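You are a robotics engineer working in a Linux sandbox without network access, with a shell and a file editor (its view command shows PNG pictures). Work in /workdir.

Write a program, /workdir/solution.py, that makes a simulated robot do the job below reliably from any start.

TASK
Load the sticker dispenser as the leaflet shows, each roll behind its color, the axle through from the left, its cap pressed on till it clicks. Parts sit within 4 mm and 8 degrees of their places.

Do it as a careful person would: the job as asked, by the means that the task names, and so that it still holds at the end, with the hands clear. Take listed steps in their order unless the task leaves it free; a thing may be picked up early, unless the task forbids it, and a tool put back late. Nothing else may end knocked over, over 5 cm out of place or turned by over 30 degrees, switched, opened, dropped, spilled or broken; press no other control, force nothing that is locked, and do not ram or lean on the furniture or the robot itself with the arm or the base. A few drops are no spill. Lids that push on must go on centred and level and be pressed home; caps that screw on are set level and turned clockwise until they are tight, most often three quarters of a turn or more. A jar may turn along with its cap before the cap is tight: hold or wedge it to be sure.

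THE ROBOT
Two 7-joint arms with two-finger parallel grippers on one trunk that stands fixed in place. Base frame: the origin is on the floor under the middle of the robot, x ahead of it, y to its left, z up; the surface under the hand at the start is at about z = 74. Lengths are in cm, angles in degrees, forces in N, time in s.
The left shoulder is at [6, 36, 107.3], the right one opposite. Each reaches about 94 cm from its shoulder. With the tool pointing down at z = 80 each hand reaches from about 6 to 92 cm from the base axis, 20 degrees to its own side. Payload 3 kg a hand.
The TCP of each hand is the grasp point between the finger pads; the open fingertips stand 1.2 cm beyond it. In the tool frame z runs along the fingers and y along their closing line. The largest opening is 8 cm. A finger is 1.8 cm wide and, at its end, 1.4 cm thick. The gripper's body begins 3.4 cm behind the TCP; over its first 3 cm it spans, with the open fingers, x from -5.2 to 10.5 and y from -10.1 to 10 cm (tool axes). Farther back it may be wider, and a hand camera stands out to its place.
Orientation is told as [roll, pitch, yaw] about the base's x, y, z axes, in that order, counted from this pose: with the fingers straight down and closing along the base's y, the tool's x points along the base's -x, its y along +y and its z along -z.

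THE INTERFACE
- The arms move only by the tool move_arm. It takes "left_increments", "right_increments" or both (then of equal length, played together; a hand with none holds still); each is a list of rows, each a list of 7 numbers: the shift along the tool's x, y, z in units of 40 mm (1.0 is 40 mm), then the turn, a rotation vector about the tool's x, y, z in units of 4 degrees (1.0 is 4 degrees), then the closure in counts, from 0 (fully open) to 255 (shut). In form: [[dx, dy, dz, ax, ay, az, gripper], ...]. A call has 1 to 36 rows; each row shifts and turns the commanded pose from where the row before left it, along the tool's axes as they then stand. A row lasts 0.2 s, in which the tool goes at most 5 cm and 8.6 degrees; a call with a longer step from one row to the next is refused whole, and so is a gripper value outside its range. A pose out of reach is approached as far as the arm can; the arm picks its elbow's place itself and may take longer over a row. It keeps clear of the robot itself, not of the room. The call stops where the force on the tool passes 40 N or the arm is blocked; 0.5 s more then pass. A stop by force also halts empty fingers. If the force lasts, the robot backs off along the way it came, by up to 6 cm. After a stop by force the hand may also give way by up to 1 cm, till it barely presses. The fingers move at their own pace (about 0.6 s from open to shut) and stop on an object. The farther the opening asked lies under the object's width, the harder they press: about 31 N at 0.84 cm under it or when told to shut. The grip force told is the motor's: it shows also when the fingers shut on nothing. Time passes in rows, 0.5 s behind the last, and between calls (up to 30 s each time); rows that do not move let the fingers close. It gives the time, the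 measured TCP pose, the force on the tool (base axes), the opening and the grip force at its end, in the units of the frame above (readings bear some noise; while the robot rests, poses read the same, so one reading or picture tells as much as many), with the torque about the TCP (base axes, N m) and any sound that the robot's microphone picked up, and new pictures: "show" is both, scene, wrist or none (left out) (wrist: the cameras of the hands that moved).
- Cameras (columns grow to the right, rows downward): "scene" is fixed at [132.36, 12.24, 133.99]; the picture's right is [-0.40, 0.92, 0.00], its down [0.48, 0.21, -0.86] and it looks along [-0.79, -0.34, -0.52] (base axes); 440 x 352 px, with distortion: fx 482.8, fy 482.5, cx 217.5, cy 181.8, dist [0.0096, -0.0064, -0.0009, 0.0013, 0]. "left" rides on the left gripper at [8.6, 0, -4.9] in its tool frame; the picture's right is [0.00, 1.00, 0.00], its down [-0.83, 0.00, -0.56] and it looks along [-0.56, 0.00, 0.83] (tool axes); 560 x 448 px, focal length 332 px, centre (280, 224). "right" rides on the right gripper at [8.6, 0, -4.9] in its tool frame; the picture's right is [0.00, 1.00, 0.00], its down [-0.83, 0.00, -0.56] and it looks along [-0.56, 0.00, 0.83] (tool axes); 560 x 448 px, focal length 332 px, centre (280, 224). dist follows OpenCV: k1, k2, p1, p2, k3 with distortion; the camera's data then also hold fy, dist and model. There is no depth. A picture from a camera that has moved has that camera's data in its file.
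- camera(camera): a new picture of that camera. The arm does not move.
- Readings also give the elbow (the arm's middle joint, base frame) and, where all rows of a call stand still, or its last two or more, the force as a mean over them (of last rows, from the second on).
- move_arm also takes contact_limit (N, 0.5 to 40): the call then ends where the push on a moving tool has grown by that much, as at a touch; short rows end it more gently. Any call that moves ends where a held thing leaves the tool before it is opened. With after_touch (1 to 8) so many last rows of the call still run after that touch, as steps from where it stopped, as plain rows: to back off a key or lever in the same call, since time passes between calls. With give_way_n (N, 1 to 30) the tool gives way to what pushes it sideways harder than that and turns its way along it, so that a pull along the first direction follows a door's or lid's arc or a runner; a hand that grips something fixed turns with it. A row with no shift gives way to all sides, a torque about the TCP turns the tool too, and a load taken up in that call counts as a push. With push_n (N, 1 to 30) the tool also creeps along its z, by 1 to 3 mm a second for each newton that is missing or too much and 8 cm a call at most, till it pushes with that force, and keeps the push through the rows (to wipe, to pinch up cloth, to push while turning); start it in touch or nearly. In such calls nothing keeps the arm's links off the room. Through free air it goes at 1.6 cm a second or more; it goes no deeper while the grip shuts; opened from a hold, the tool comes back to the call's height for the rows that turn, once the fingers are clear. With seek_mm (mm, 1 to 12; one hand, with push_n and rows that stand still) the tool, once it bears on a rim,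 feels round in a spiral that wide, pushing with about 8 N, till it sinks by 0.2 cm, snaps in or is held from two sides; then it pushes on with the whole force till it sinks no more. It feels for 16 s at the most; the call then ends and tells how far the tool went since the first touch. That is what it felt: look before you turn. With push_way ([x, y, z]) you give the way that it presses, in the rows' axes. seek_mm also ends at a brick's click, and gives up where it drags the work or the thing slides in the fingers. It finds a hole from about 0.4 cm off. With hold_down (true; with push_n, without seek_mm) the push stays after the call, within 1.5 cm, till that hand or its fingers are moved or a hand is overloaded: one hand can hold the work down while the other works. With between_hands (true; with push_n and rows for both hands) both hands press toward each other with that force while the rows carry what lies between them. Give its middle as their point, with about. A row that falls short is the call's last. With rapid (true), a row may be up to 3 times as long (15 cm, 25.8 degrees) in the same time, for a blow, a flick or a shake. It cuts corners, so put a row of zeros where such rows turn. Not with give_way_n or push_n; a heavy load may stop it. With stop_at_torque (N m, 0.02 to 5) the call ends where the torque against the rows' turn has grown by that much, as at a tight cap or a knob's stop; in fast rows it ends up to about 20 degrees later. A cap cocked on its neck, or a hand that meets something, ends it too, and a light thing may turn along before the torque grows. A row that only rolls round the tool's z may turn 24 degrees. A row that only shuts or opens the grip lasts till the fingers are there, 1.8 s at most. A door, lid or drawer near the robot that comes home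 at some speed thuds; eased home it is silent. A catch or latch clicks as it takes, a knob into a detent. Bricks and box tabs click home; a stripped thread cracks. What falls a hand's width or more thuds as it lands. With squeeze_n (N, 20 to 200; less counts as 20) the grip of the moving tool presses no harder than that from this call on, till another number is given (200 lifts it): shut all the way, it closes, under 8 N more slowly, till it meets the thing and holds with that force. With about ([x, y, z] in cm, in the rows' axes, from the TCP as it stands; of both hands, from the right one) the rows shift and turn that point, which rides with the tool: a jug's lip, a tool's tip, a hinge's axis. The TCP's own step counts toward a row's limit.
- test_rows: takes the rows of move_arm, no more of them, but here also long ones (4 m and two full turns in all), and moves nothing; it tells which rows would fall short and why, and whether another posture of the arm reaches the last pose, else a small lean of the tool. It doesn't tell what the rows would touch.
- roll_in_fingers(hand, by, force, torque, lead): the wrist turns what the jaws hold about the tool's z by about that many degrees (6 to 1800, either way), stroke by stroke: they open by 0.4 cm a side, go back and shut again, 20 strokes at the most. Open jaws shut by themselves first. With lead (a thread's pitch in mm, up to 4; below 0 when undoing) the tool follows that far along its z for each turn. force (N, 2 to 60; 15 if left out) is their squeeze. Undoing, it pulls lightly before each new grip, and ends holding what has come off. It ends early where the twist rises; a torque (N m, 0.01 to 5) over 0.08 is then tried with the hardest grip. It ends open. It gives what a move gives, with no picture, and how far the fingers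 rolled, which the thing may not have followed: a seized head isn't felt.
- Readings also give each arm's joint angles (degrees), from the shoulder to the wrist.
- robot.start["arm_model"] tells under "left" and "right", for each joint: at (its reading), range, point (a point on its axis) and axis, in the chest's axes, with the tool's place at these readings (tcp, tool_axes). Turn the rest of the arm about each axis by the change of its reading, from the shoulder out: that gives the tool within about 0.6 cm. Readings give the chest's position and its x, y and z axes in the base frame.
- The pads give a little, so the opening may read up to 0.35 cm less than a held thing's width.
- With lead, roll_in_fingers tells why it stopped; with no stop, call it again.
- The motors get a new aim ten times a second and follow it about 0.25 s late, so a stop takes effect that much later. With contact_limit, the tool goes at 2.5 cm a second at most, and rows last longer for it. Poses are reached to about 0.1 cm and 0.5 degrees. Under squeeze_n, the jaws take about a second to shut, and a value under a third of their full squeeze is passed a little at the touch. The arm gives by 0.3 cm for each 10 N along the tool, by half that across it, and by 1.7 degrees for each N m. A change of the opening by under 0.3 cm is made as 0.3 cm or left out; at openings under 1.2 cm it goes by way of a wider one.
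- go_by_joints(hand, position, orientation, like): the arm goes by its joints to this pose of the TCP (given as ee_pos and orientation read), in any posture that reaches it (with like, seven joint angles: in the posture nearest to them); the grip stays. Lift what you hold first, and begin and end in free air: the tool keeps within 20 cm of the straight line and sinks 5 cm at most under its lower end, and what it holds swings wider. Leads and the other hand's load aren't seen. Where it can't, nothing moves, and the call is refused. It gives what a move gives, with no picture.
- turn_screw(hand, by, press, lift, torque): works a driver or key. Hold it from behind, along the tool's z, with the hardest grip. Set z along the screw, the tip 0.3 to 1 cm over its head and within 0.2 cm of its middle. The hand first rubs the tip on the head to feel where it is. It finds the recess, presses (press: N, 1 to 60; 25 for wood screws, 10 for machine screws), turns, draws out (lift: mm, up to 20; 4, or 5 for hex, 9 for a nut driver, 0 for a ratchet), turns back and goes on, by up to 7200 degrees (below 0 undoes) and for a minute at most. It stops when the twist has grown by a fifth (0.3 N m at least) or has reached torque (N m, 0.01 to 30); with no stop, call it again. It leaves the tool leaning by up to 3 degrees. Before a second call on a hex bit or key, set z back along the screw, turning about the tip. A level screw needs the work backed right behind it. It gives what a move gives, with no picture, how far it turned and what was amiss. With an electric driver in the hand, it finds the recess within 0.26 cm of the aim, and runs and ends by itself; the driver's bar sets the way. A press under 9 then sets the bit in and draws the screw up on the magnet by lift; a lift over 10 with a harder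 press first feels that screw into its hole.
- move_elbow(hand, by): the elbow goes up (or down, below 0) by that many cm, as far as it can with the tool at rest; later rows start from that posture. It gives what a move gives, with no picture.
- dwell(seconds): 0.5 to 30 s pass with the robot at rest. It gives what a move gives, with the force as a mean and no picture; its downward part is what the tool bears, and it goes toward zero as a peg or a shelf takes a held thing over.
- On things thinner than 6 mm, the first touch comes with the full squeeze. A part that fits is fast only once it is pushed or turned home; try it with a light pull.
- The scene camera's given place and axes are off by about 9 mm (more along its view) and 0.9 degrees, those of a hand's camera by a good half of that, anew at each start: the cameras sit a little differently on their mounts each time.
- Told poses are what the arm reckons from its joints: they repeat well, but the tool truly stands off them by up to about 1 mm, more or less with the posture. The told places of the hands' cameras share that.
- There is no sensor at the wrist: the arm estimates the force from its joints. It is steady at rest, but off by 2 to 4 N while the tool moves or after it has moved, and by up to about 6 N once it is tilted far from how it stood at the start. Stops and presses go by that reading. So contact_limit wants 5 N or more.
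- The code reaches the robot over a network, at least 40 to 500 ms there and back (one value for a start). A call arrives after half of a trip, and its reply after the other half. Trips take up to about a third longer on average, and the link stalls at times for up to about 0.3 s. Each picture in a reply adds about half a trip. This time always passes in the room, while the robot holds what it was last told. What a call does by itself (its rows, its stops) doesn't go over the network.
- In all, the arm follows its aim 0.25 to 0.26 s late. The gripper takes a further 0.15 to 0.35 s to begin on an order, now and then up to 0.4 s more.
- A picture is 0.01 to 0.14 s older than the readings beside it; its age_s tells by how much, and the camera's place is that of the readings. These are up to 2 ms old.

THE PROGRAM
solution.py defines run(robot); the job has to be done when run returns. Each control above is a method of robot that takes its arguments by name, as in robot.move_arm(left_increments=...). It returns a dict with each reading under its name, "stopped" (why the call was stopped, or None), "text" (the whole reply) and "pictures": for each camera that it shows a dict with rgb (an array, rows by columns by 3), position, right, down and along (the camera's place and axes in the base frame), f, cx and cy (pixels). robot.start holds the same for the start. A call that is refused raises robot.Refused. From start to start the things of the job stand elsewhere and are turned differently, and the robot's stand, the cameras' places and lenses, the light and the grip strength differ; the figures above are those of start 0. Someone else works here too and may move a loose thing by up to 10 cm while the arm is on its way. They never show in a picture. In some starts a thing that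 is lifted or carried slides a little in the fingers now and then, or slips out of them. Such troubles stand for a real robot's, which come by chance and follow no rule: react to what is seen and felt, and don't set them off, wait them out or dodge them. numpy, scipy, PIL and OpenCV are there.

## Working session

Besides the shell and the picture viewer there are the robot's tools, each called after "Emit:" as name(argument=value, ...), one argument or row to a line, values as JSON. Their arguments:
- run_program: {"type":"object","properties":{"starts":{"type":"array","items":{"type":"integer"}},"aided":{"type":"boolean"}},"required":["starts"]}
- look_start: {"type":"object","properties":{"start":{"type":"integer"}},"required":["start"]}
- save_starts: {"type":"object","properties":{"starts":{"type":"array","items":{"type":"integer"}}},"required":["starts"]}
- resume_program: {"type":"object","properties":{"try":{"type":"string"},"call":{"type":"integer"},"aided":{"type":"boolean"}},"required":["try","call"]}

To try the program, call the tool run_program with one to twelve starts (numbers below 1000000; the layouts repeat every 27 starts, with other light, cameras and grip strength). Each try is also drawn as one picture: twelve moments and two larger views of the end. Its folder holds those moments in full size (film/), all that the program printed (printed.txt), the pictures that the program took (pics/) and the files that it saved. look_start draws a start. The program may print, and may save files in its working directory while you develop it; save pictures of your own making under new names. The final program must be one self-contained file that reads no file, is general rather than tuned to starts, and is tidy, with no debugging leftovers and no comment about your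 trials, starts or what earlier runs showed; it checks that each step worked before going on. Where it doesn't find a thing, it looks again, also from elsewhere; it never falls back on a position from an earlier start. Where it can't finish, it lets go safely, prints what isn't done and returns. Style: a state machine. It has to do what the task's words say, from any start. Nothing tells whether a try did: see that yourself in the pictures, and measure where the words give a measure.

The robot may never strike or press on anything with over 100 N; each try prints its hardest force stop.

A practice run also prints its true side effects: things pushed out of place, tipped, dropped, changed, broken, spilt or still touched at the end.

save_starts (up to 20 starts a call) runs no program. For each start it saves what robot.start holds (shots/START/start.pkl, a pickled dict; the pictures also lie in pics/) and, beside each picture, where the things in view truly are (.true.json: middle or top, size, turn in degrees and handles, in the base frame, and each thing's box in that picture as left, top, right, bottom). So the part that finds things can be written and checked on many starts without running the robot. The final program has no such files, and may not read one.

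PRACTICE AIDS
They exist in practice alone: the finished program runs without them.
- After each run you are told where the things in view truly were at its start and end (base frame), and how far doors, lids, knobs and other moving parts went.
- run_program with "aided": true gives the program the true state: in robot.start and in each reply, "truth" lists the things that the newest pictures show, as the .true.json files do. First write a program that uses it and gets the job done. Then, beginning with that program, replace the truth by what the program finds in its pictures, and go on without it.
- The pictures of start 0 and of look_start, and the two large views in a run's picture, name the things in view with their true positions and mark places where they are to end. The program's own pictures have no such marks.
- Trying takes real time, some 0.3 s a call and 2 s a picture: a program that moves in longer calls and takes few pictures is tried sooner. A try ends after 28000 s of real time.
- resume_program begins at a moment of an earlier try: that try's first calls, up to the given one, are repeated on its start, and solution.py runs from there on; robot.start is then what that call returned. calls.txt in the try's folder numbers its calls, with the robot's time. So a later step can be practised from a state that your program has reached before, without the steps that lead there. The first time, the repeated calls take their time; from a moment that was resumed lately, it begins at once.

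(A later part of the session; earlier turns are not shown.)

```bash
cd /workdir && cat src/g_job.py
```

```text
# For each hand: where its camera stands, the point of the table that it looks at, and its yaw.
OUTLOOKS = {"right": [((44, -20, 117), (47, -19), 0), ((60, -17, 116), (76, -17), 0), ((58, -22, 114), (60, 2), 80)],
            "left": [((44, 6, 117), (48, 2), -10), ((58, 12, 116), (75, 6), -20), ((52, 4, 115), (58, -26), -75)]}
# Where a part is tried when it catches: two offsets across its way, and the angle by which its leading end is raised.
NUDGES = [(reach * np.cos(angle), reach * np.sin(angle), 0) for reach, first in ((0.14, 0), (0.28, 0.5))
          for angle in (np.array([0, 2, 1, 3]) + first) * np.pi / 2]
DROOPS = [(0, 0, 2), (0, 0, 4), (0, 0, -2), (0, 0.3, 1), (0, -0.3, 1), (0, 0, 6), (0, 0, -4), (0, 0, 8),
          (0, 0.3, 3.5), (0, -0.3, 3.5)]
PATIENCE = 20
PRESS = 32

State = enum.Enum("State", "SURVEY PLAN APPROACH GRASP CARRY BACK_UP THREAD INSERT PRESS RELEASE VERIFY "
                           "RECOVER PUT_BACK DRAG SEARCH SCAN STAND_CLEAR GIVE_UP END")


class Job:
    """The state machine. Each state's method does one step, checks it, and returns the next state."""

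    def __init__(self, robot):
        self.robot, self.bench = robot, Bench()
        self.hands = [Hand(robot, "right", pointing(42, -28, 130)), Hand(robot, "left", pointing(42, 30, 130))]
        self.planner = Planner(self.bench, self.hands)
        self.views, self.lost = [], {}
        self.choice = self.site = None
        self.surveyed = self.clicked = self.guessing = False
        self.setbacks = 0

    def run(self):
        state = State.SURVEY
        while state is not State.END and self.setbacks < PATIENCE + 12:
            if self.setbacks >= PATIENCE + 9:
                state = State.GIVE_UP
            elif self.setbacks >= PATIENCE and state in (State.SURVEY, State.PLAN, State.SCAN):
                state = State.STAND_CLEAR
            try:
                state = getattr(self, state.name.lower())()
            except (Setback, self.robot.Refused) as setback:
                print(f"Setback in {state.name}: {setback}")
                self.setbacks += 1
                state = State.RECOVER
        missing = [part.name for part in self.bench.parts if not part.seated]
        print("Not in place: " + ", ".join(missing) if missing else "The dispenser is loaded.")

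    # Moving about and looking.

    def travel(self, hand, goal):
        if within(hand.aim, goal, 3, 15):
            return hand.slide(goal)
        for route in self.planner.routes(hand, goal):
            with contextlib.suppress(self.robot.Refused):
                for stop in route:
                    hand.swing(*stop)
                return
        hand.feel(shift(*np.clip(where(hand.park) - where(hand.aim), -1.5, (1.5, 1.5, 5))) @ hand.aim)
        raise Setback(f"there is no free way for the {hand.side} arm")

    def over_table(self, hand, height):
        return raised(hand.aim, self.bench.level + height - where(hand.aim)[2])

    def park(self, hand):
        if apart(hand.aim, hand.park)[0] > 1:
            self.travel(hand, hand.park)

    def get_clear(self):
        """Takes both hands out from among the things."""
        helper = self.planner.other(self.choice.hand)
        try:
            helper.withdraw()
            self.park(helper)
        finally:
            self.choice.hand.withdraw()

    def look_from(self, hand, pose):
        self.park(self.planner.other(hand))
        self.travel(hand, pose)
        if hand.opening < 8:
            hand.grip(8)
        return hand.look()

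    def look_round(self):
        """Pictures of the whole bench, each time from a little elsewhere."""
        aside = turn(Z, 100 * self.setbacks)[:3, 0] * 5 * (self.setbacks > 0)
        return [self.look_from(hand, outlook(eye + aside, (*target, self.bench.level) + 2 * aside, yaw))
                for hand in self.hands for eye, target, yaw in OUTLOOKS[hand.side]]

    def tick_off(self, part):
        self.bench.seat(part)
        self.setbacks = 0

    def lose(self, thing, pose):
        self.lost[thing], thing.pose = pose, None

    def sight(self, thing, view):
        if not self.bench.track(thing, view):
            self.lose(thing, thing.pose)
            raise Setback(f"the {thing.name} is not where it should be")

    def holding(self):
        gap, width = self.choice.hand.gap, self.choice.grasp.width
        return abs(gap - width) < min(0.5, 0.7 * width)

    def check_grip(self):
        if not self.holding():
            raise Setback(f"the {self.choice.part.name} is not in the fingers")

    def let_go(self, opening):
        part, hand = self.choice.part, self.choice.hand
        hand.grip(opening)
        hand.load, part.hand, part.pose = None, None, hand.pose @ part.pose

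    def tool_poses(self):
        """The way of the tool for the part as it lies in the fingers."""
        choice = self.choice
        return choice.site @ choice.placing.way @ choice.placing.seat @ inverse(choice.part.pose)

    def lead_in(self, start, end, leeway, nudges=NUDGES):
        """Leads the part from start to end, feeling about where it catches. Tells whether it got there."""
        hand = self.choice.hand
        along, length = unit(where(end) - where(start)), apart(start, end)[0]
        across = np.array([np.cross(along, end[:3, 1]), end[:3, 1]])
        hand.trail.append(start)
        for *aside, angle in [(0, 0, 0)] + nudges:
            def nudged(pose):
                return shift(*where(pose) + aside @ across) @ turn(np.cross(along, Z), angle) @ attitude(pose)

            hand.settle(nudged(start))
            missing = hand.feel(nudged(end))
            self.check_grip()
            if missing < leeway:
                return True
            start = shift(*-min(missing + 0.8, length) * along) @ end
            hand.slide(nudged(start), 0.5)
        return False

    # The states.

    def survey(self):
        bench = self.bench
        for hand in self.hands:
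            hand.slide(raised(hand.aim, max(1, 108 - where(hand.aim)[2])))
        self.views = self.views[-6:] + self.look_round()
        for hand in self.hands:
            if not calibrate_on_fingers(hand, [view for view in self.views if view.hand is hand]):
                raise Setback(f"the {hand.side} camera does not show the fingers")
        bench.clear()
        for thing in bench.things:
            if not bench.find(thing, self.views):
                raise Setback(f"the {thing.name} is not to be seen")
            if thing is bench.frame:
                calibrate(bench, self.views, (10, 8, 6, 4, 3, 2, 2))
            elif thing is bench.plates[-1]:
                if not bench.in_rows() and self.setbacks < 2:
                    raise Setback("the plates and rolls are not to be seen in their holders")
                bench.lay_out(self.views)
            elif thing is bench.axle:
                bench.add_cradle()
        calibrate(bench, self.views, (3, 2, 2, 1.5))
        self.views, self.surveyed, self.setbacks = [], True, 0
        return State.PLAN

    def sited(self):
        """Whether the frame stands at its site, so near that there will be room to thread the axle."""
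        pose = self.bench.frame.pose
        return (self.site is not None and within(self.site, pose, 0.7, 2)
                and np.isfinite(self.planner.ease(self.bench.axle, pose[None])[0]))

    def due(self):
        """The part whose turn it is."""
        bench = self.bench
        if not bench.parts[0].seated and not self.sited():
            return bench.frame
        return next((part for part in bench.parts if not part.seated), None)

    def plan(self):
        bench, planner = self.bench, self.planner
        if self.due() is bench.frame:
            self.site, self.setbacks = planner.site(), self.setbacks + (self.site is not None)
            if self.site is None:
                return State.DRAG
        part = self.due()
        if part is None:
            return State.STAND_CLEAR
        site = self.site if part is bench.frame else bench.frame.pose
        self.choice = planner.choose(part, part.fitting, site[None])
        if not self.choice and part is bench.plates[0]:
            bench.swap_plates()
            self.choice = planner.choose(part, part.fitting, site[None])
        if not self.choice and part is not bench.frame and not planner.sequels(part):
            self.lose(bench.frame, bench.frame.pose)
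            raise Setback(f"there is no room to put the {part.name} in")
        if not self.choice:
            self.choice, self.setbacks = planner.turning(part), self.setbacks + 1
        return State.APPROACH if self.choice else State.DRAG

    def approach(self):
        choice = self.choice
        view = self.look_from(choice.hand, self.planner.lookout(choice.hand, drawn_up(choice.pick, HOVER)))
        self.sight(choice.part, view)
        if self.bench.is_mistaken(choice.part, [view]):
            self.lose(choice.part, choice.part.pose)
            raise Setback(f"the {choice.part.name} does not lie as it should")
        return State.GRASP

    def grasp(self):
        choice = self.choice
        part, hand, grasp, pick = choice.part, choice.hand, choice.grasp, choice.pick
        threaded = choice.placing.backing and part.is_at(self.bench.way_in(part))
        self.travel(hand, drawn_up(pick, HOVER))
        hand.grip(grasp.opening)
        hand.trail = [drawn_up(pick, LIFT)]
        low = where(pick)[2] - fingertips(np.degrees(np.arccos(-pick[2, 2] * 0.9999))) < self.bench.level + 0.18
        hand.advance(raised(pick, 0.5 * low))
        hand.settle(raised(pick, 0.5 * low))
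        if low:
            hand.feel(raised(pick, -1), 0.15)
        choice.origin, hand.load, part.hand, part.pose = pick @ inverse(grasp.pose), part, hand, inverse(grasp.pose)
        hand.grip(0)
        self.check_grip()
        if threaded:
            hand.trail = list(self.tool_poses()[:-1])
        hand.withdraw()
        self.check_grip()
        return State.CARRY

    def carry(self):
        choice, bench = self.choice, self.bench
        if self.assembling():
            self.travel(choice.hand, self.planner.lookout(choice.hand, self.tool_poses()[0]))
            self.check_grip()
            view = choice.hand.look()
            bench.regauge(choice.part, view)
            self.sight(bench.frame, view)
            choice.site = bench.frame.pose
        self.travel(choice.hand, self.tool_poses()[0])
        self.check_grip()
        return State.BACK_UP if choice.placing.backing else State.INSERT

    def assembling(self):
        return self.choice.placing is self.choice.part.fitting and self.choice.part is not self.bench.frame

    def back_up(self):
        hand, backing = self.choice.hand, self.choice.placing.backing
        helper = self.planner.other(hand)
        above, behind, against = self.choice.site @ backing.ways[self.choice.backing]
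        self.planner.tried[id(backing), self.choice.backing] += 1
        hand.slide(self.tool_poses()[-3])
        helper.grip(backing.opening)
        self.travel(helper, above)
        helper.advance(behind)
        helper.advance(against, 0.5)
        return State.THREAD if self.choice.part is self.bench.axle else State.INSERT

    def thread(self):
        """Leads the axle through and home. If it catches at the far wall, it is let go a moment to fall in line."""
        hand, onward = self.choice.hand, self.choice.site[:3, 0]
        *_, start, end = self.tool_poses()
        hand.advance(start)
        if not self.lead_in(start, end, 2.5, DROOPS):
            raise Setback("the axle does not go in")
        missing = apart(hand.pose, end)[0]
        if missing > 0.3:
            start = shift(*-missing * onward) @ end
            hand.grip(self.choice.placing.play)
            hand.settle(start)
            hand.grip(0)
            if not self.lead_in(shift(*-0.6 * onward) @ start, end, 0.3, DROOPS):
                raise Setback("the axle does not go through")
        hand.feel(shift(*1.5 * onward) @ hand.aim, 0.15)
        return State.RELEASE

    def insert(self):
        part, hand, bench = self.choice.part, self.choice.hand, self.bench
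        *_, start, end = self.tool_poses()
        pressed = self.choice.placing is bench.cap.fitting
        if pressed:
            end = shift(*0.2 * self.choice.site[:3, 0]) @ end
        hand.advance(start)
        hand.sounds.clear()
        if not self.lead_in(start, end, 0.3 if self.assembling() else 0.9):
            raise Setback(f"the {part.name} does not go in")
        if self.choice.placing is bench.bar.fitting:
            before = part.pose
            bench.regauge(part, hand.look())
            if not within(before, part.pose, 0.5, 4):
                raise Setback("the guide bar has caught on its pins")
        return State.PRESS if pressed else State.RELEASE

    def press(self):
        """Squeezes the cap onto the axle between the two hands, harder and harder till it clicks."""
        hand, onward = self.choice.hand, self.choice.site[:3, 0]
        helper = self.planner.other(hand)

        def close_in(by, helper_by):
            goals = {hand: shift(*-by * onward) @ hand.aim, helper: shift(*helper_by * onward) @ helper.aim}
            move(self.robot, goals, 1)

        for _ in range(20):
            close_in(0.12, 0.12)
            if hand.sounds or max(np.linalg.norm([hand.force, helper.force], axis=1)) > PRESS:
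                break
        close_in(-0.2, -0.5)
        self.check_grip()
        self.clicked = bool(hand.sounds)
        if not self.clicked:
            raise Setback("the cap does not click")
        return State.RELEASE

    def release(self):
        hand = self.choice.hand
        self.let_go(self.choice.placing.play)
        self.choice.part.pose = self.choice.site @ self.choice.placing.seat
        hand.trail = [raised(hand.aim, HOVER)]
        self.get_clear()
        return State.VERIFY

    def verify(self):
        part, hand, bench = self.choice.part, self.choice.hand, self.bench
        if not any(self.choice.placing is placing for placing in (part.fitting, *part.turnings)):
            self.lose(part, part.pose)
            return State.SEARCH
        view = self.look_from(hand, self.planner.lookout(hand, hand.aim))
        if not self.assembling():
            self.sight(part, view)
            return State.PLAN
        self.sight(bench.frame, view)
        if not bench.sits(part, view):
            raise Setback(f"the {part.name} is not to be seen in its place")
        self.tick_off(part)
        return State.PLAN

    def recover(self):
        """Gets the hands out into free air, and decides how to go on."""
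        if not self.choice:
            for hand in self.hands:
                hand.withdraw()
            return State.SEARCH if self.surveyed else State.SURVEY
        part, hand = self.choice.part, self.choice.hand
        hand.grip(hand.opening)
        if hand.load and not self.holding():
            if hand.gap > 0.2 and apart(hand.pose @ part.pose, self.choice.origin)[0] > 1:
                hand.feel(self.over_table(hand, 2))
            self.let_go(self.choice.grasp.opening if hand.gap > 0.2 else 0)
            self.lose(part, part.pose)
            hand.trail = [raised(hand.aim, max(1, self.bench.level + 16 - where(hand.aim)[2]))]
        elif not hand.load and part.pose is not None:
            self.lose(part, part.pose)
        self.get_clear()
        if not hand.load:
            return State.SEARCH
        self.choice.tries += 1
        return State.PUT_BACK if self.lost or self.choice.tries > 1 else State.CARRY

    def put_back(self):
        choice, hand = self.choice, self.choice.hand
        end = choice.origin @ inverse(choice.part.pose)
        self.travel(hand, drawn_up(end, LIFT))
        if not self.lead_in(drawn_up(end, LIFT), end, 0.9):
            hand.feel(end)
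        self.let_go(choice.grasp.opening)
        self.lose(choice.part, choice.part.pose)
        hand.withdraw()
        return State.SEARCH

    def drag(self):
        """Draws along a part that cannot be taken: the frame by a wall, others under the fingertips."""
        part, self.choice = self.due(), None
        dragging = self.planner.dragging(part)
        if not dragging:
            self.lose(part, part.pose)
            raise Setback(f"there is no way to take the {part.name}")
        hand, start, *onward = dragging
        self.park(self.planner.other(hand))
        self.travel(hand, raised(start, HOVER))
        self.lose(part, part.pose)
        self.setbacks += 1
        if part is self.bench.frame:
            hand.grip(2.5)
            hand.advance(start)
            try:
                hand.grip(0)
                for pose in onward:
                    hand.slide(pose, 0.3)
            finally:
                hand.grip(2.5)
        else:
            hand.grip(0)
            hand.trail = [hand.aim]
            hand.feel(raised(start, -1.5), 0.25)
            for pose in onward:
                goal = raised(pose, where(hand.aim)[2] - where(pose)[2])
                hand.slide(goal, 0.3, push_n=8, push_way=(-pose[2, :3]).tolist())
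        hand.trail = [raised(hand.aim, HOVER)]
        hand.withdraw()
        return State.SEARCH

    def search(self):
        """Looks from several sides at the place where a lost part is thought to be."""
        if not self.lost:
            return State.PLAN
        bench, part = self.bench, min(self.lost, key=self.bench.in_order.index)
        spot = where(self.lost[part])
        views = [self.look_from(hand, pose) for hand, pose in self.planner.vantages(spot)]
        if len(views) < 3:
            views += self.look_round()
        mark = bench.locate(part, views, self.lost[part], bench.ground(0.6, spot, 16))
        expected, self.guessing = part.is_at([self.lost[part]]) and not self.guessing, False
        if mark < (SURE if expected else BEYOND_DOUBT):
            part.pose = None
            return State.SCAN
        del self.lost[part]
        finished = part is not bench.frame and (self.clicked or part is not bench.cap)
        if np.linalg.norm((where(part.pose) - spot)[:2]) > 11:
            self.lose(part, part.pose)
            self.setbacks += 1
        elif finished and part.is_at(bench.way_in(part)[-1:]):
            self.tick_off(part)
        return State.SEARCH

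    def scan(self):
        """Looks over the whole bench for where to search next."""
        part = min(self.lost, key=self.bench.in_order.index)
        self.setbacks, self.guessing = self.setbacks + 2, True
        self.bench.locate(part, self.look_round(), self.lost[part], self.bench.ground(0.6))
        self.lose(part, part.pose)
        return State.SEARCH

    def stand_clear(self):
        for hand in self.hands:
            hand.withdraw()
            self.park(hand)
        return State.END

    def give_up(self):
        """The last resort: what is still held is set down under the hand."""
        for hand in self.hands:
            if hand.load:
                with contextlib.suppress(Setback):
                    hand.feel(self.over_table(hand, 1.3))
                self.let_go(self.choice.grasp.opening)
                hand.trail = [self.over_table(hand, 16)]
            hand.withdraw()
        return State.END


def run(robot):
    Job(robot).run()
```

```bash
cd /workdir && cat mock.py; cat src/b_shapes.py
```

```text
import pickle,sys,time,os,builtins,traceback
for f in ('a_geom','b_shapes','c_vision','d_bench','e_plan','f_hand','g_job'): exec(compile(open(f'src/{f}.py').read(),f'src/{f}.py','exec'))
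np.set_printoptions(suppress=True,precision=1,linewidth=200)
KEY=['frame','leaflet','green','yellow','red','plate0','plate1','axle','cap','bar']
class Mock:
    class Refused(Exception): pass
    def __init__(s,i):
        s.start=pickle.load(open(f'shots/{i%27}/start.pkl','rb'));s.k={h:Kinematics(s.start,h) for h in('left','right')}
        s.j={h:np.array(s.start[h+'_joint angles']) for h in s.k};s.gap={h:8 for h in s.k};s.held={};s.n=0;s.minarm=99;s.hits=[]
    def pose(s,h): return s.k[h].forward(s.j[h])[0]
    def reply(s,text='',stopped=None,heard=None):
        r=dict(text=text,stopped=stopped,heard=heard);s.n+=1
        for h in s.k:
            P=s.pose(h);r.update({h+'_ee_pos':where(P),h+'_orientation':Rotation.from_matrix((P@FINGERS_DOWN)[:3,:3]).as_euler('xyz',degrees=True),h+'_joint angles':s.j[h],h+'_finger_gap':s.gap[h],h+'_wrist_force':[0,0,0]})
        return r
    def dwell(s,seconds): return s.reply()
    def hand(s,h): return next(x for x in s.job.hands if x.side==h)
    def check(s,h,path):
        job=s.job;H=s.hand(h);O=job.planner.other(H);B=job.bench
        m,r=arm_balls(H,path,s.gap[h]);mo,ro=arm_balls(O,s.j[O.side],s.gap[O.side])
        d=(np.linalg.norm(m[:,r>5,None]-mo[ro>5],axis=-1)-r[r>5,None]-ro[ro>5]).min()
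        if d<s.minarm: s.minarm,s.minwhere=d,s.state
        sol=sum((t.shape.solids.at(p) for t,p in s.true.items() if t not in [v[0] for v in s.held.values()] and not getattr(t,'seated',0) and not (s.state in('grasp','insert','thread','press','release','back_up','drag','put_back','recover') and t is not B.leaflet and (t is B.frame or not job.choice or t is job.choice.part))),B.bounds+TRUNK)
        c=clearance(sol,m,r).min()
        if c<-0.5: s.hits.append('%s:%s%.1f'%(s.state,h[0],c))
    def go_by_joints(s,hand,position,orientation,like):
        s.check(hand,np.linspace(s.j[hand],like,12));s.j[hand]=np.array(like);return s.reply()
    def move_arm(s,**a):
        text='';stop=None;job=s.job;heard=None
        for h,k in s.k.items():
            rows=a.get(h+'_increments')
            if not rows: continue
            P0=P=s.pose(h);path=[s.j[h]]
            for r in rows:
                P=P@twist(np.array(r[:3])*4,np.radians(r[3:6])*4)
                if 'contact_limit' in a and P[2,3]<P0[2,3] and P[2,3]-fingertips(np.degrees(np.arccos(-P[2,2]*.9999)))<job.bench.level-.05: stop='as was asked';break
                j=s.j[h]
                for _ in range(12):
                    j,miss=k.step(j,P,np.where(np.arange(7)==2,.6,1));j=np.clip(j,k.low+1,k.high-1)
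                    if miss<.01: break
                if miss>.2: text='out of reach';break
                s.j[h]=j;path.append(j)
            s.check(h,np.array(path[::3]+path[-1:]))
            if 'push_n' in a or s.state=='drag' and s.gap[h]==0 and job.bench.frame in job.lost:
                p=next(iter(job.lost));s.true[p]=P@inverse(P0)@s.true[p]
            o=8*(1-rows[-1][6]/255);c=job.choice
            if h in s.held:
                p,w,hold=s.held[h]
                if o>w:
                    del s.held[h];s.gap[h]=o;s.true[p]=s.pose(h)@hold
                    if s.state=='release': s.true[p]=c.site@shift(*s.rng.normal(size=2)*.15*(not job.assembling()))@c.placing.seat
            elif o==0 and s.state in('grasp','thread') and c.hand.side==h and s.gap[h]>0:
                s.held[h]=(c.part,c.grasp.width,inverse(s.pose(h))@s.true[c.part]);s.gap[h]=c.grasp.width
            else: s.gap[h]=o
        return s.reply(text,stop,'click' if s.state=='press' else None)
class V:
    def __init__(s,h): s.hand=h
Hand.look=lambda h:V(h)
def trial(i,seed,event,verbose=False,stop=None):
    R=Mock(i);job=R.job=Job(R);B=job.bench;R.rng=rng=np.random.default_rng([i,seed]);out=R.out=[]
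    m,P,tc,(lvl,ho,bo,dr,row)=pickle.load(open(f'v/cal_{i}.pkl','rb'));B.level=lvl
    B.holders,B.bounds,B.margins=(Solids(**d) for d in (ho,bo,dr))
    for k,t in zip(KEY,B.things): t.pose=t.home=P[k]
    R.true={t:t.pose for t in B.things}
    def track(t,v):
        for u in (B.plates if t in B.plates else [t]):
            for a in R.true[u]@t.likeness:
                if within(a,t.pose,1.2,10):
                    R.true[u]=R.true[t];t.pose=R.true[t]=a;return True
        return False
    def locate(t,v,l,sp): t.pose=R.true[t];return .6
    B.track,B.locate,B.is_mistaken,B.regauge,B.sits=track,locate,lambda *a:False,lambda *a:None,lambda *a:True
    def survey():
        for h in job.hands: R.j[h.side]=h.kinematics.solve(h.park);h.note(R.reply());h.aim=h.pose
        job.surveyed=True;return State.PLAN
    job.survey=survey
    site=job.planner.site
    def cached():
        f='/tmp/site_%d.pkl'%i
        if B.frame.pose is not P['frame']: return site()
        if not os.path.exists(f): pickle.dump(site(),open(f,'wb'))
        return pickle.load(open(f,'rb'))
    job.planner.site=cached
    if stop: d=job.due;job.due=lambda:(lambda p:None if p and p.name==stop else p)(d())
    globals()['print']=lambda x:out.append(x.replace('Setback in ','!')[:44])
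    def wrap(n,f):
        def g():
            R.state=n;event(R,n);r=f();c=job.choice
            if n=='drag': out.append('DRAG')
            if n=='plan' and r is State.APPROACH and (verbose or c.part is B.frame or c.placing is not c.part.fitting): out.append('%s%s %s%d%s'%('' if c.placing is c.part.fitting else 'T',c.part.name[:5],c.hand.side[0],[g is c.grasp for g in c.placing.grasps].index(True),where(c.site)[:2].astype(int)))
            return r
        setattr(job,n,g)
    for st in State:
        if st is not State.END: wrap(st.name.lower(),getattr(job,st.name.lower()))
    try: job.run()
    except Exception: out.append('CRASH '+traceback.format_exc()[-600:])
    R.ok=job.due() is None and not R.held
    return R
def mover(name):
    def event(R,state):
        job=R.job;B=job.bench
        if state=='approach' and job.choice.part.name==name and not hasattr(R,'moved'):
            p=job.choice.part
            for _ in range(500):
                a=R.rng.uniform(0,360);P=shift(*where(p.pose)+turn(Z,a)[:3,0]*R.rng.uniform(5,10))@turn(Z,R.rng.uniform(-20,20))@attitude(p.pose)
                pts=carry(P,p.shape.edges(X+Y)[0])
                if B.solids(p).distance(pts).min()>1 and B.margins.distance(pts*[1,1,0]).min()>1: break
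            else: P=p.pose
            R.true[p]=R.moved=P;R.out.append('moved%s%d'%(where(P)[:2].astype(int),heading(P)))
    return event
if __name__=='__main__':
    name=sys.argv[1];seeds=eval(sys.argv[2])
    for i in map(int,sys.argv[3:]):
        for seed in seeds:
            t=time.time();R=trial(i,seed,mover(name),os.environ.get('V'),os.environ.get('STOP'))
            o=[x for x in R.out if not x.startswith(('The disp','Not in','!APPROACH: the '))]
            o=[k+('x%d'%n if n>1 else '') for k,n in ((k,len(list(g))) for k,g in itertools.groupby(o))]
            builtins.print(i,seed,'ok' if R.ok else 'FAIL','%.0fs'%(time.time()-t),'arm%.1f%s'%(R.minarm,R.minwhere[:3]),*R.hits[:3],'|'.join(o[:int(os.environ.get('N',8))]),flush=True)


class Solids:
    """Blocks and rods: a pose and half sizes for each. A rod lies along its own x."""

    def __init__(self, poses=(), halves=(), rods=()):
        self.poses = np.reshape(poses, (-1, 4, 4))
        self.halves = np.reshape(halves, (-1, 3))
        self.rods = np.array(rods, bool)

    def __add__(self, other):
        return Solids(np.r_[self.poses, other.poses], np.r_[self.halves, other.halves], np.r_[self.rods, other.rods])

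    def at(self, pose):
        return Solids(pose @ self.poses, self.halves, self.rods)

    def __getitem__(self, chosen):
        return Solids(self.poses[chosen], self.halves[chosen], self.rods[chosen])

    def around(self, a, b, radius):
        """The solids that may come within radius of the line from a to b."""
        offsets, way = where(self.poses) - a, b - a
        offsets = offsets - np.clip(offsets @ way / (way @ way + 1e-9), 0, 1)[:, None] * way
        return self[np.linalg.norm(offsets, axis=1) < radius + np.linalg.norm(self.halves, axis=1)]

    def distance(self, points):
        """How far each point lies outside the nearest solid; below 0 inside."""
        least = np.full(points.shape[:-1], np.inf)
        for back, half, rod in zip(inverse(self.poses), self.halves, self.rods):
            x, y, z = abs(coordinates(back, points))
            over = [x - half[0], np.hypot(y, z) - half[1]] if rod else [x - half[0], y - half[1], z - half[2]]
            outside = np.sqrt(sum(np.maximum(side, 0) ** 2 for side in over))
            least = np.minimum(least, outside + np.minimum(np.maximum.reduce(over), 0))
        return least

    def hide(self, points, eye):
        """Which points lie behind a solid, seen from the eye."""
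        hidden = np.zeros(points.shape[:-1], bool)
        for back, half, rod in zip(inverse(self.poses), self.halves - 0.02, self.rods):
            start = coordinates(back, points)
            ray = coordinates(back, eye + np.zeros(points.shape[:-2] + (3,)))[..., None] - start + 1e-9
            enter, leave = 0, 1
            for k in range(1 if rod else 3):
                middle, spread = -start[k] / ray[k], half[k] / abs(ray[k])
                enter, leave = np.maximum(enter, middle - spread), np.minimum(leave, middle + spread)
            if rod:
                square = ray[1] ** 2 + ray[2] ** 2
                middle = -(start[1] * ray[1] + start[2] * ray[2]) / square
                spread = np.sqrt(np.maximum(middle ** 2 - (start[1] ** 2 + start[2] ** 2 - half[1] ** 2) / square, 0))
                enter, leave = np.maximum(enter, middle - spread), np.minimum(leave, middle + spread)
            hidden |= leave > enter
        return hidden


def block(x, y, z):
    """The block that fills three ranges."""
    ends = np.array([x, y, z], float)
    return Solids(shift(*ends.mean(1)), np.ptp(ends, axis=1) / 2, [False])


def span(half, middle=0.0):
    return middle - half, middle + half


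def circle(pose, radius, count=12):
    """Points round a pose's x."""
    return where(pose @ turn(X, np.arange(count) * 360 / count) @ shift(0, radius))


ALONG_Z = turn(Y, -90)


class Shape:
    """What a thing looks like: its solids, points along its edges, patches of known colour, and what covers these."""

    def __init__(self, step=0.5):
        self.step, self.solids, self.cover = step, Solids(), Solids()
        self.points, self.tangents = np.zeros((2, 0, 3))
        self.outlined, self.patches, self.bores = [], [], []

    def line(self, a, b):
        way = np.subtract(b, a)
        count = max(2, round(np.linalg.norm(way) / self.step))
        self.points = np.r_[self.points, a + np.linspace(0, 1, count + 2)[1:-1, None] * way]
        self.tangents = np.r_[self.tangents, np.tile(unit(way), (count, 1))]

    def rectangle(self, x, y, z):
        corners = [(x[0], y[0], z), (x[1], y[0], z), (x[1], y[1], z), (x[0], y[1], z)]
        for k in range(4):
            self.line(corners[k - 1], corners[k])

    def ring(self, pose, radius, count=14):
        self.points = np.r_[self.points, circle(pose, radius, count)]
        self.tangents = np.r_[self.tangents, circle(attitude(pose) @ turn(X, 90), 1, count)]

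    def box(self, x, y, z, foot=True):
        self.solids += block(x, y, z)
        for level in z if foot else z[1:]:
            self.rectangle(x, y, level)
        for corner in itertools.product(x, y):
            self.line((*corner, z[0]), (*corner, z[1]))

    def rod(self, pose, x, radius, rims=14):
        self.solids += Solids(pose @ shift(np.mean(x)), (np.ptp(x) / 2, radius, radius), [True])
        self.outlined.append((pose, np.linspace(*x, max(3, round(np.ptp(x) / self.step)) + 2)[1:-1], radius))
        for end in x if rims else ():
            self.ring(pose @ shift(end), radius, rims)

    def patch(self, tint, x, y, z, pose=shift()):
        self.patches.append((tint, carry(pose, grid(*map(np.atleast_1d, (x, y, z))))))

    def bore(self, mouth, face):
        """A dark hole that opens toward its mouth's -x, with points of the face beside it."""
        self.bores.append((mouth, circle(mouth, 0.2), face))

    def take_in(self, solids):
        self.solids += solids
        self.cover += solids

    @property
    def radius(self):
        return np.linalg.norm(self.points, axis=1).mean()

    @property
    def outline(self):
        return self.edges(X + Y)[0]

    def edges(self, eye, every=1):
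        """Points and directions of the edges, with the outlines that the rods show to the eye."""
        lead = eye.shape[:-1] + (1, 1)
        points, tangents = [np.tile(self.points[::every], lead)], [self.tangents[::every]]
        for pose, stations, radius in self.outlined:
            axis, ray, stations = pose[:3, 0], eye - where(pose), stations[every // 2::every]
            ray = ray - (ray @ axis)[..., None] * axis
            lean = np.minimum(radius / np.linalg.norm(ray, axis=-1, keepdims=True), 1)
            for side in (-1, 1):
                out = lean * unit(ray) + side * np.sqrt(1 - lean ** 2) * np.cross(axis, unit(ray))
                points.append(where(pose) + radius * out[..., None, :] + stations[:, None] * axis)
                tangents.append(np.tile(axis, (len(stations), 1)))
        return np.concatenate(points, -2), np.concatenate(tangents)


# The dispenser's axes: x along the axle from the left to the right, y to the back, z up from the table.
# Each part's own axes are those that it has when it is in its place.
AXLE_Y, AXLE_Z, WALL_X, SLOT_X, PIN_X, PIN_Y = 1.4, 4.4, 6.05, 2.017, 5.8, -3.42
BAYS = {"green": -4.04, "yellow": 0.0, "red": 4.04}


def frame_shape():
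    shape = Shape()
    shape.box(span(7.5), span(5.5), (0, 1.18), foot=False)
    shape.patch("blue", (0, -4, 4), (1.4, -3, 4.6), 1.5)
    shape.patch("table", span(9), span(7), 0)
    for side in (-1, 1):
        shape.box((side * 5.545, side * WALL_X), span(3.51, 1.41), (1.18, 6))
        shape.ring(shift(side * 5.545, AXLE_Y, AXLE_Z), 0.6)
        shape.ring(shift(side * WALL_X, AXLE_Y, AXLE_Z), 0.7)
        shape.box(span(0.54, side * SLOT_X), span(3.85, 1.41), (1.18, 2.8), foot=False)
        shape.rectangle(span(0.374, side * SLOT_X), span(3.71, 1.41), 2.8)
        post = shift(side * PIN_X, PIN_Y) @ ALONG_Z
        shape.rod(post, (1.18, 2.6), 0.59, rims=10)
        shape.rod(post, (2.6, 4.0), 0.28, rims=0)
        shape.ring(post @ shift(4.3), 0.18, 6)
        shape.solids += block(span(5.5), (AXLE_Y + side * 2.2, AXLE_Y + side * 2.43), (1.18, 2.4))
    for tint, x in BAYS.items():
        shape.rectangle(span(1.68, x), span(0.63, -4.714), 1.18)
        shape.patch(tint, span(1.35, x), span(0.3, -4.714), 1.18)
        for y in span(2.43, AXLE_Y):
            shape.line((x - 1.3, y, 2.58), (x + 1.3, y, 2.58))
    return shape


def plate_shape(tint):
    shape = Shape()
    shape.box(span(0.2), span(3.5), span(3.7))
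    for x in span(0.2):
        shape.ring(shift(x, 0, -0.5), 0.72, 18)
    shape.patch(tint, 0, (0, -2.7, 2.7), (1.7, 2.8))
    shape.patch("pale", 0, (0, -1.5, 1.5, -3, 3), 3.65)
    return shape


def roll_shape(tint):
    shape = Shape()
    shape.rod(shift(), span(1.25), 2.8, rims=28)
    for x in span(1.25):
        shape.ring(shift(x), 1.25)
    shape.patch(tint, (0, -0.8, 0.8), (0, -1.5, 1.5), (0, -1.5, 1.5))
    return shape


def axle_shape():
    shape = Shape(0.7)
    shape.rod(shift(), (-7.58, -5.83), 1.1)
    shape.rod(shift(), (-5.83, 6.9), 0.5, rims=0)
    shape.patch("metal", (-4, -2, 0, 2, 4, 6), 0, 0)
    shape.patch("black", (-6.7, -6.3, -7.1), span(0.5), 0)
    return shape


def cap_shape():
    shape = Shape(0.4)
    shape.rod(shift(), span(1.0), 1.1, rims=20)
    shape.bore(shift(-1), circle(shift(-1), 0.8))
    shape.patch("black", (0, -0.5, 0.5), span(0.5), span(0.5))
    shape.patch("table", 0, span(2), span(2))
    return shape


def bar_shape():
    shape = Shape()
    shape.box(span(6.6), span(0.7), span(0.7))
    for x, z in itertools.product(span(PIN_X), span(0.7)):
        mouth = shift(x, 0, z) @ turn(Y, 90 * np.sign(z))
        shape.ring(mouth, 0.39)
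        shape.bore(mouth, grid(span(0.2, 0.82 * x), steps(0.3, 0.3), [z]))
    shape.patch("metal or grey", (0, -1.6, 1.6, -3.2, 3.2, -4.8, 4.8), 0, 0)
    shape.patch("table", (-7, 0, 7), span(2.2), 0)
    return shape


def leaflet_shape():
    """The leaflet, from the middle of its foot; it leans back toward +y."""
    shape, board = Shape(1.5), shift(0, 0, 0.45) @ turn(X, 60)
    for x in (-21, -10.1, 0, 10.1, 21):
        shape.line(*carry(board, np.array([(x, 1, 0), (x, 25, 0)])))
    for y in (0, 13.7, 30.1):
        shape.line(*carry(board, np.array([(-21, y, 0), (21, y, 0)])))
    for x in (0, -19.5, 19.5):
        shape.patch("pale", span(0.5, x), (1.5, 12.5), 0, board)
    shape.patch("table", steps(18, 9), -1.5, 0)
    for x in span(24):
        shape.patch("table", x, (1, 3, 5), 0)
    shape.solids = block(span(21), (0, 30.1), (-0.5, 0)).at(board) + block(span(20), (9, 19), (0, 14))
    return shape


def table_edge_shape():
    shape = Shape(1.2)
    shape.line((-30, 0, 0), (30, 0, 0))
    shape.patch("table", steps(25, 5), 1, 0)
    return shape
```

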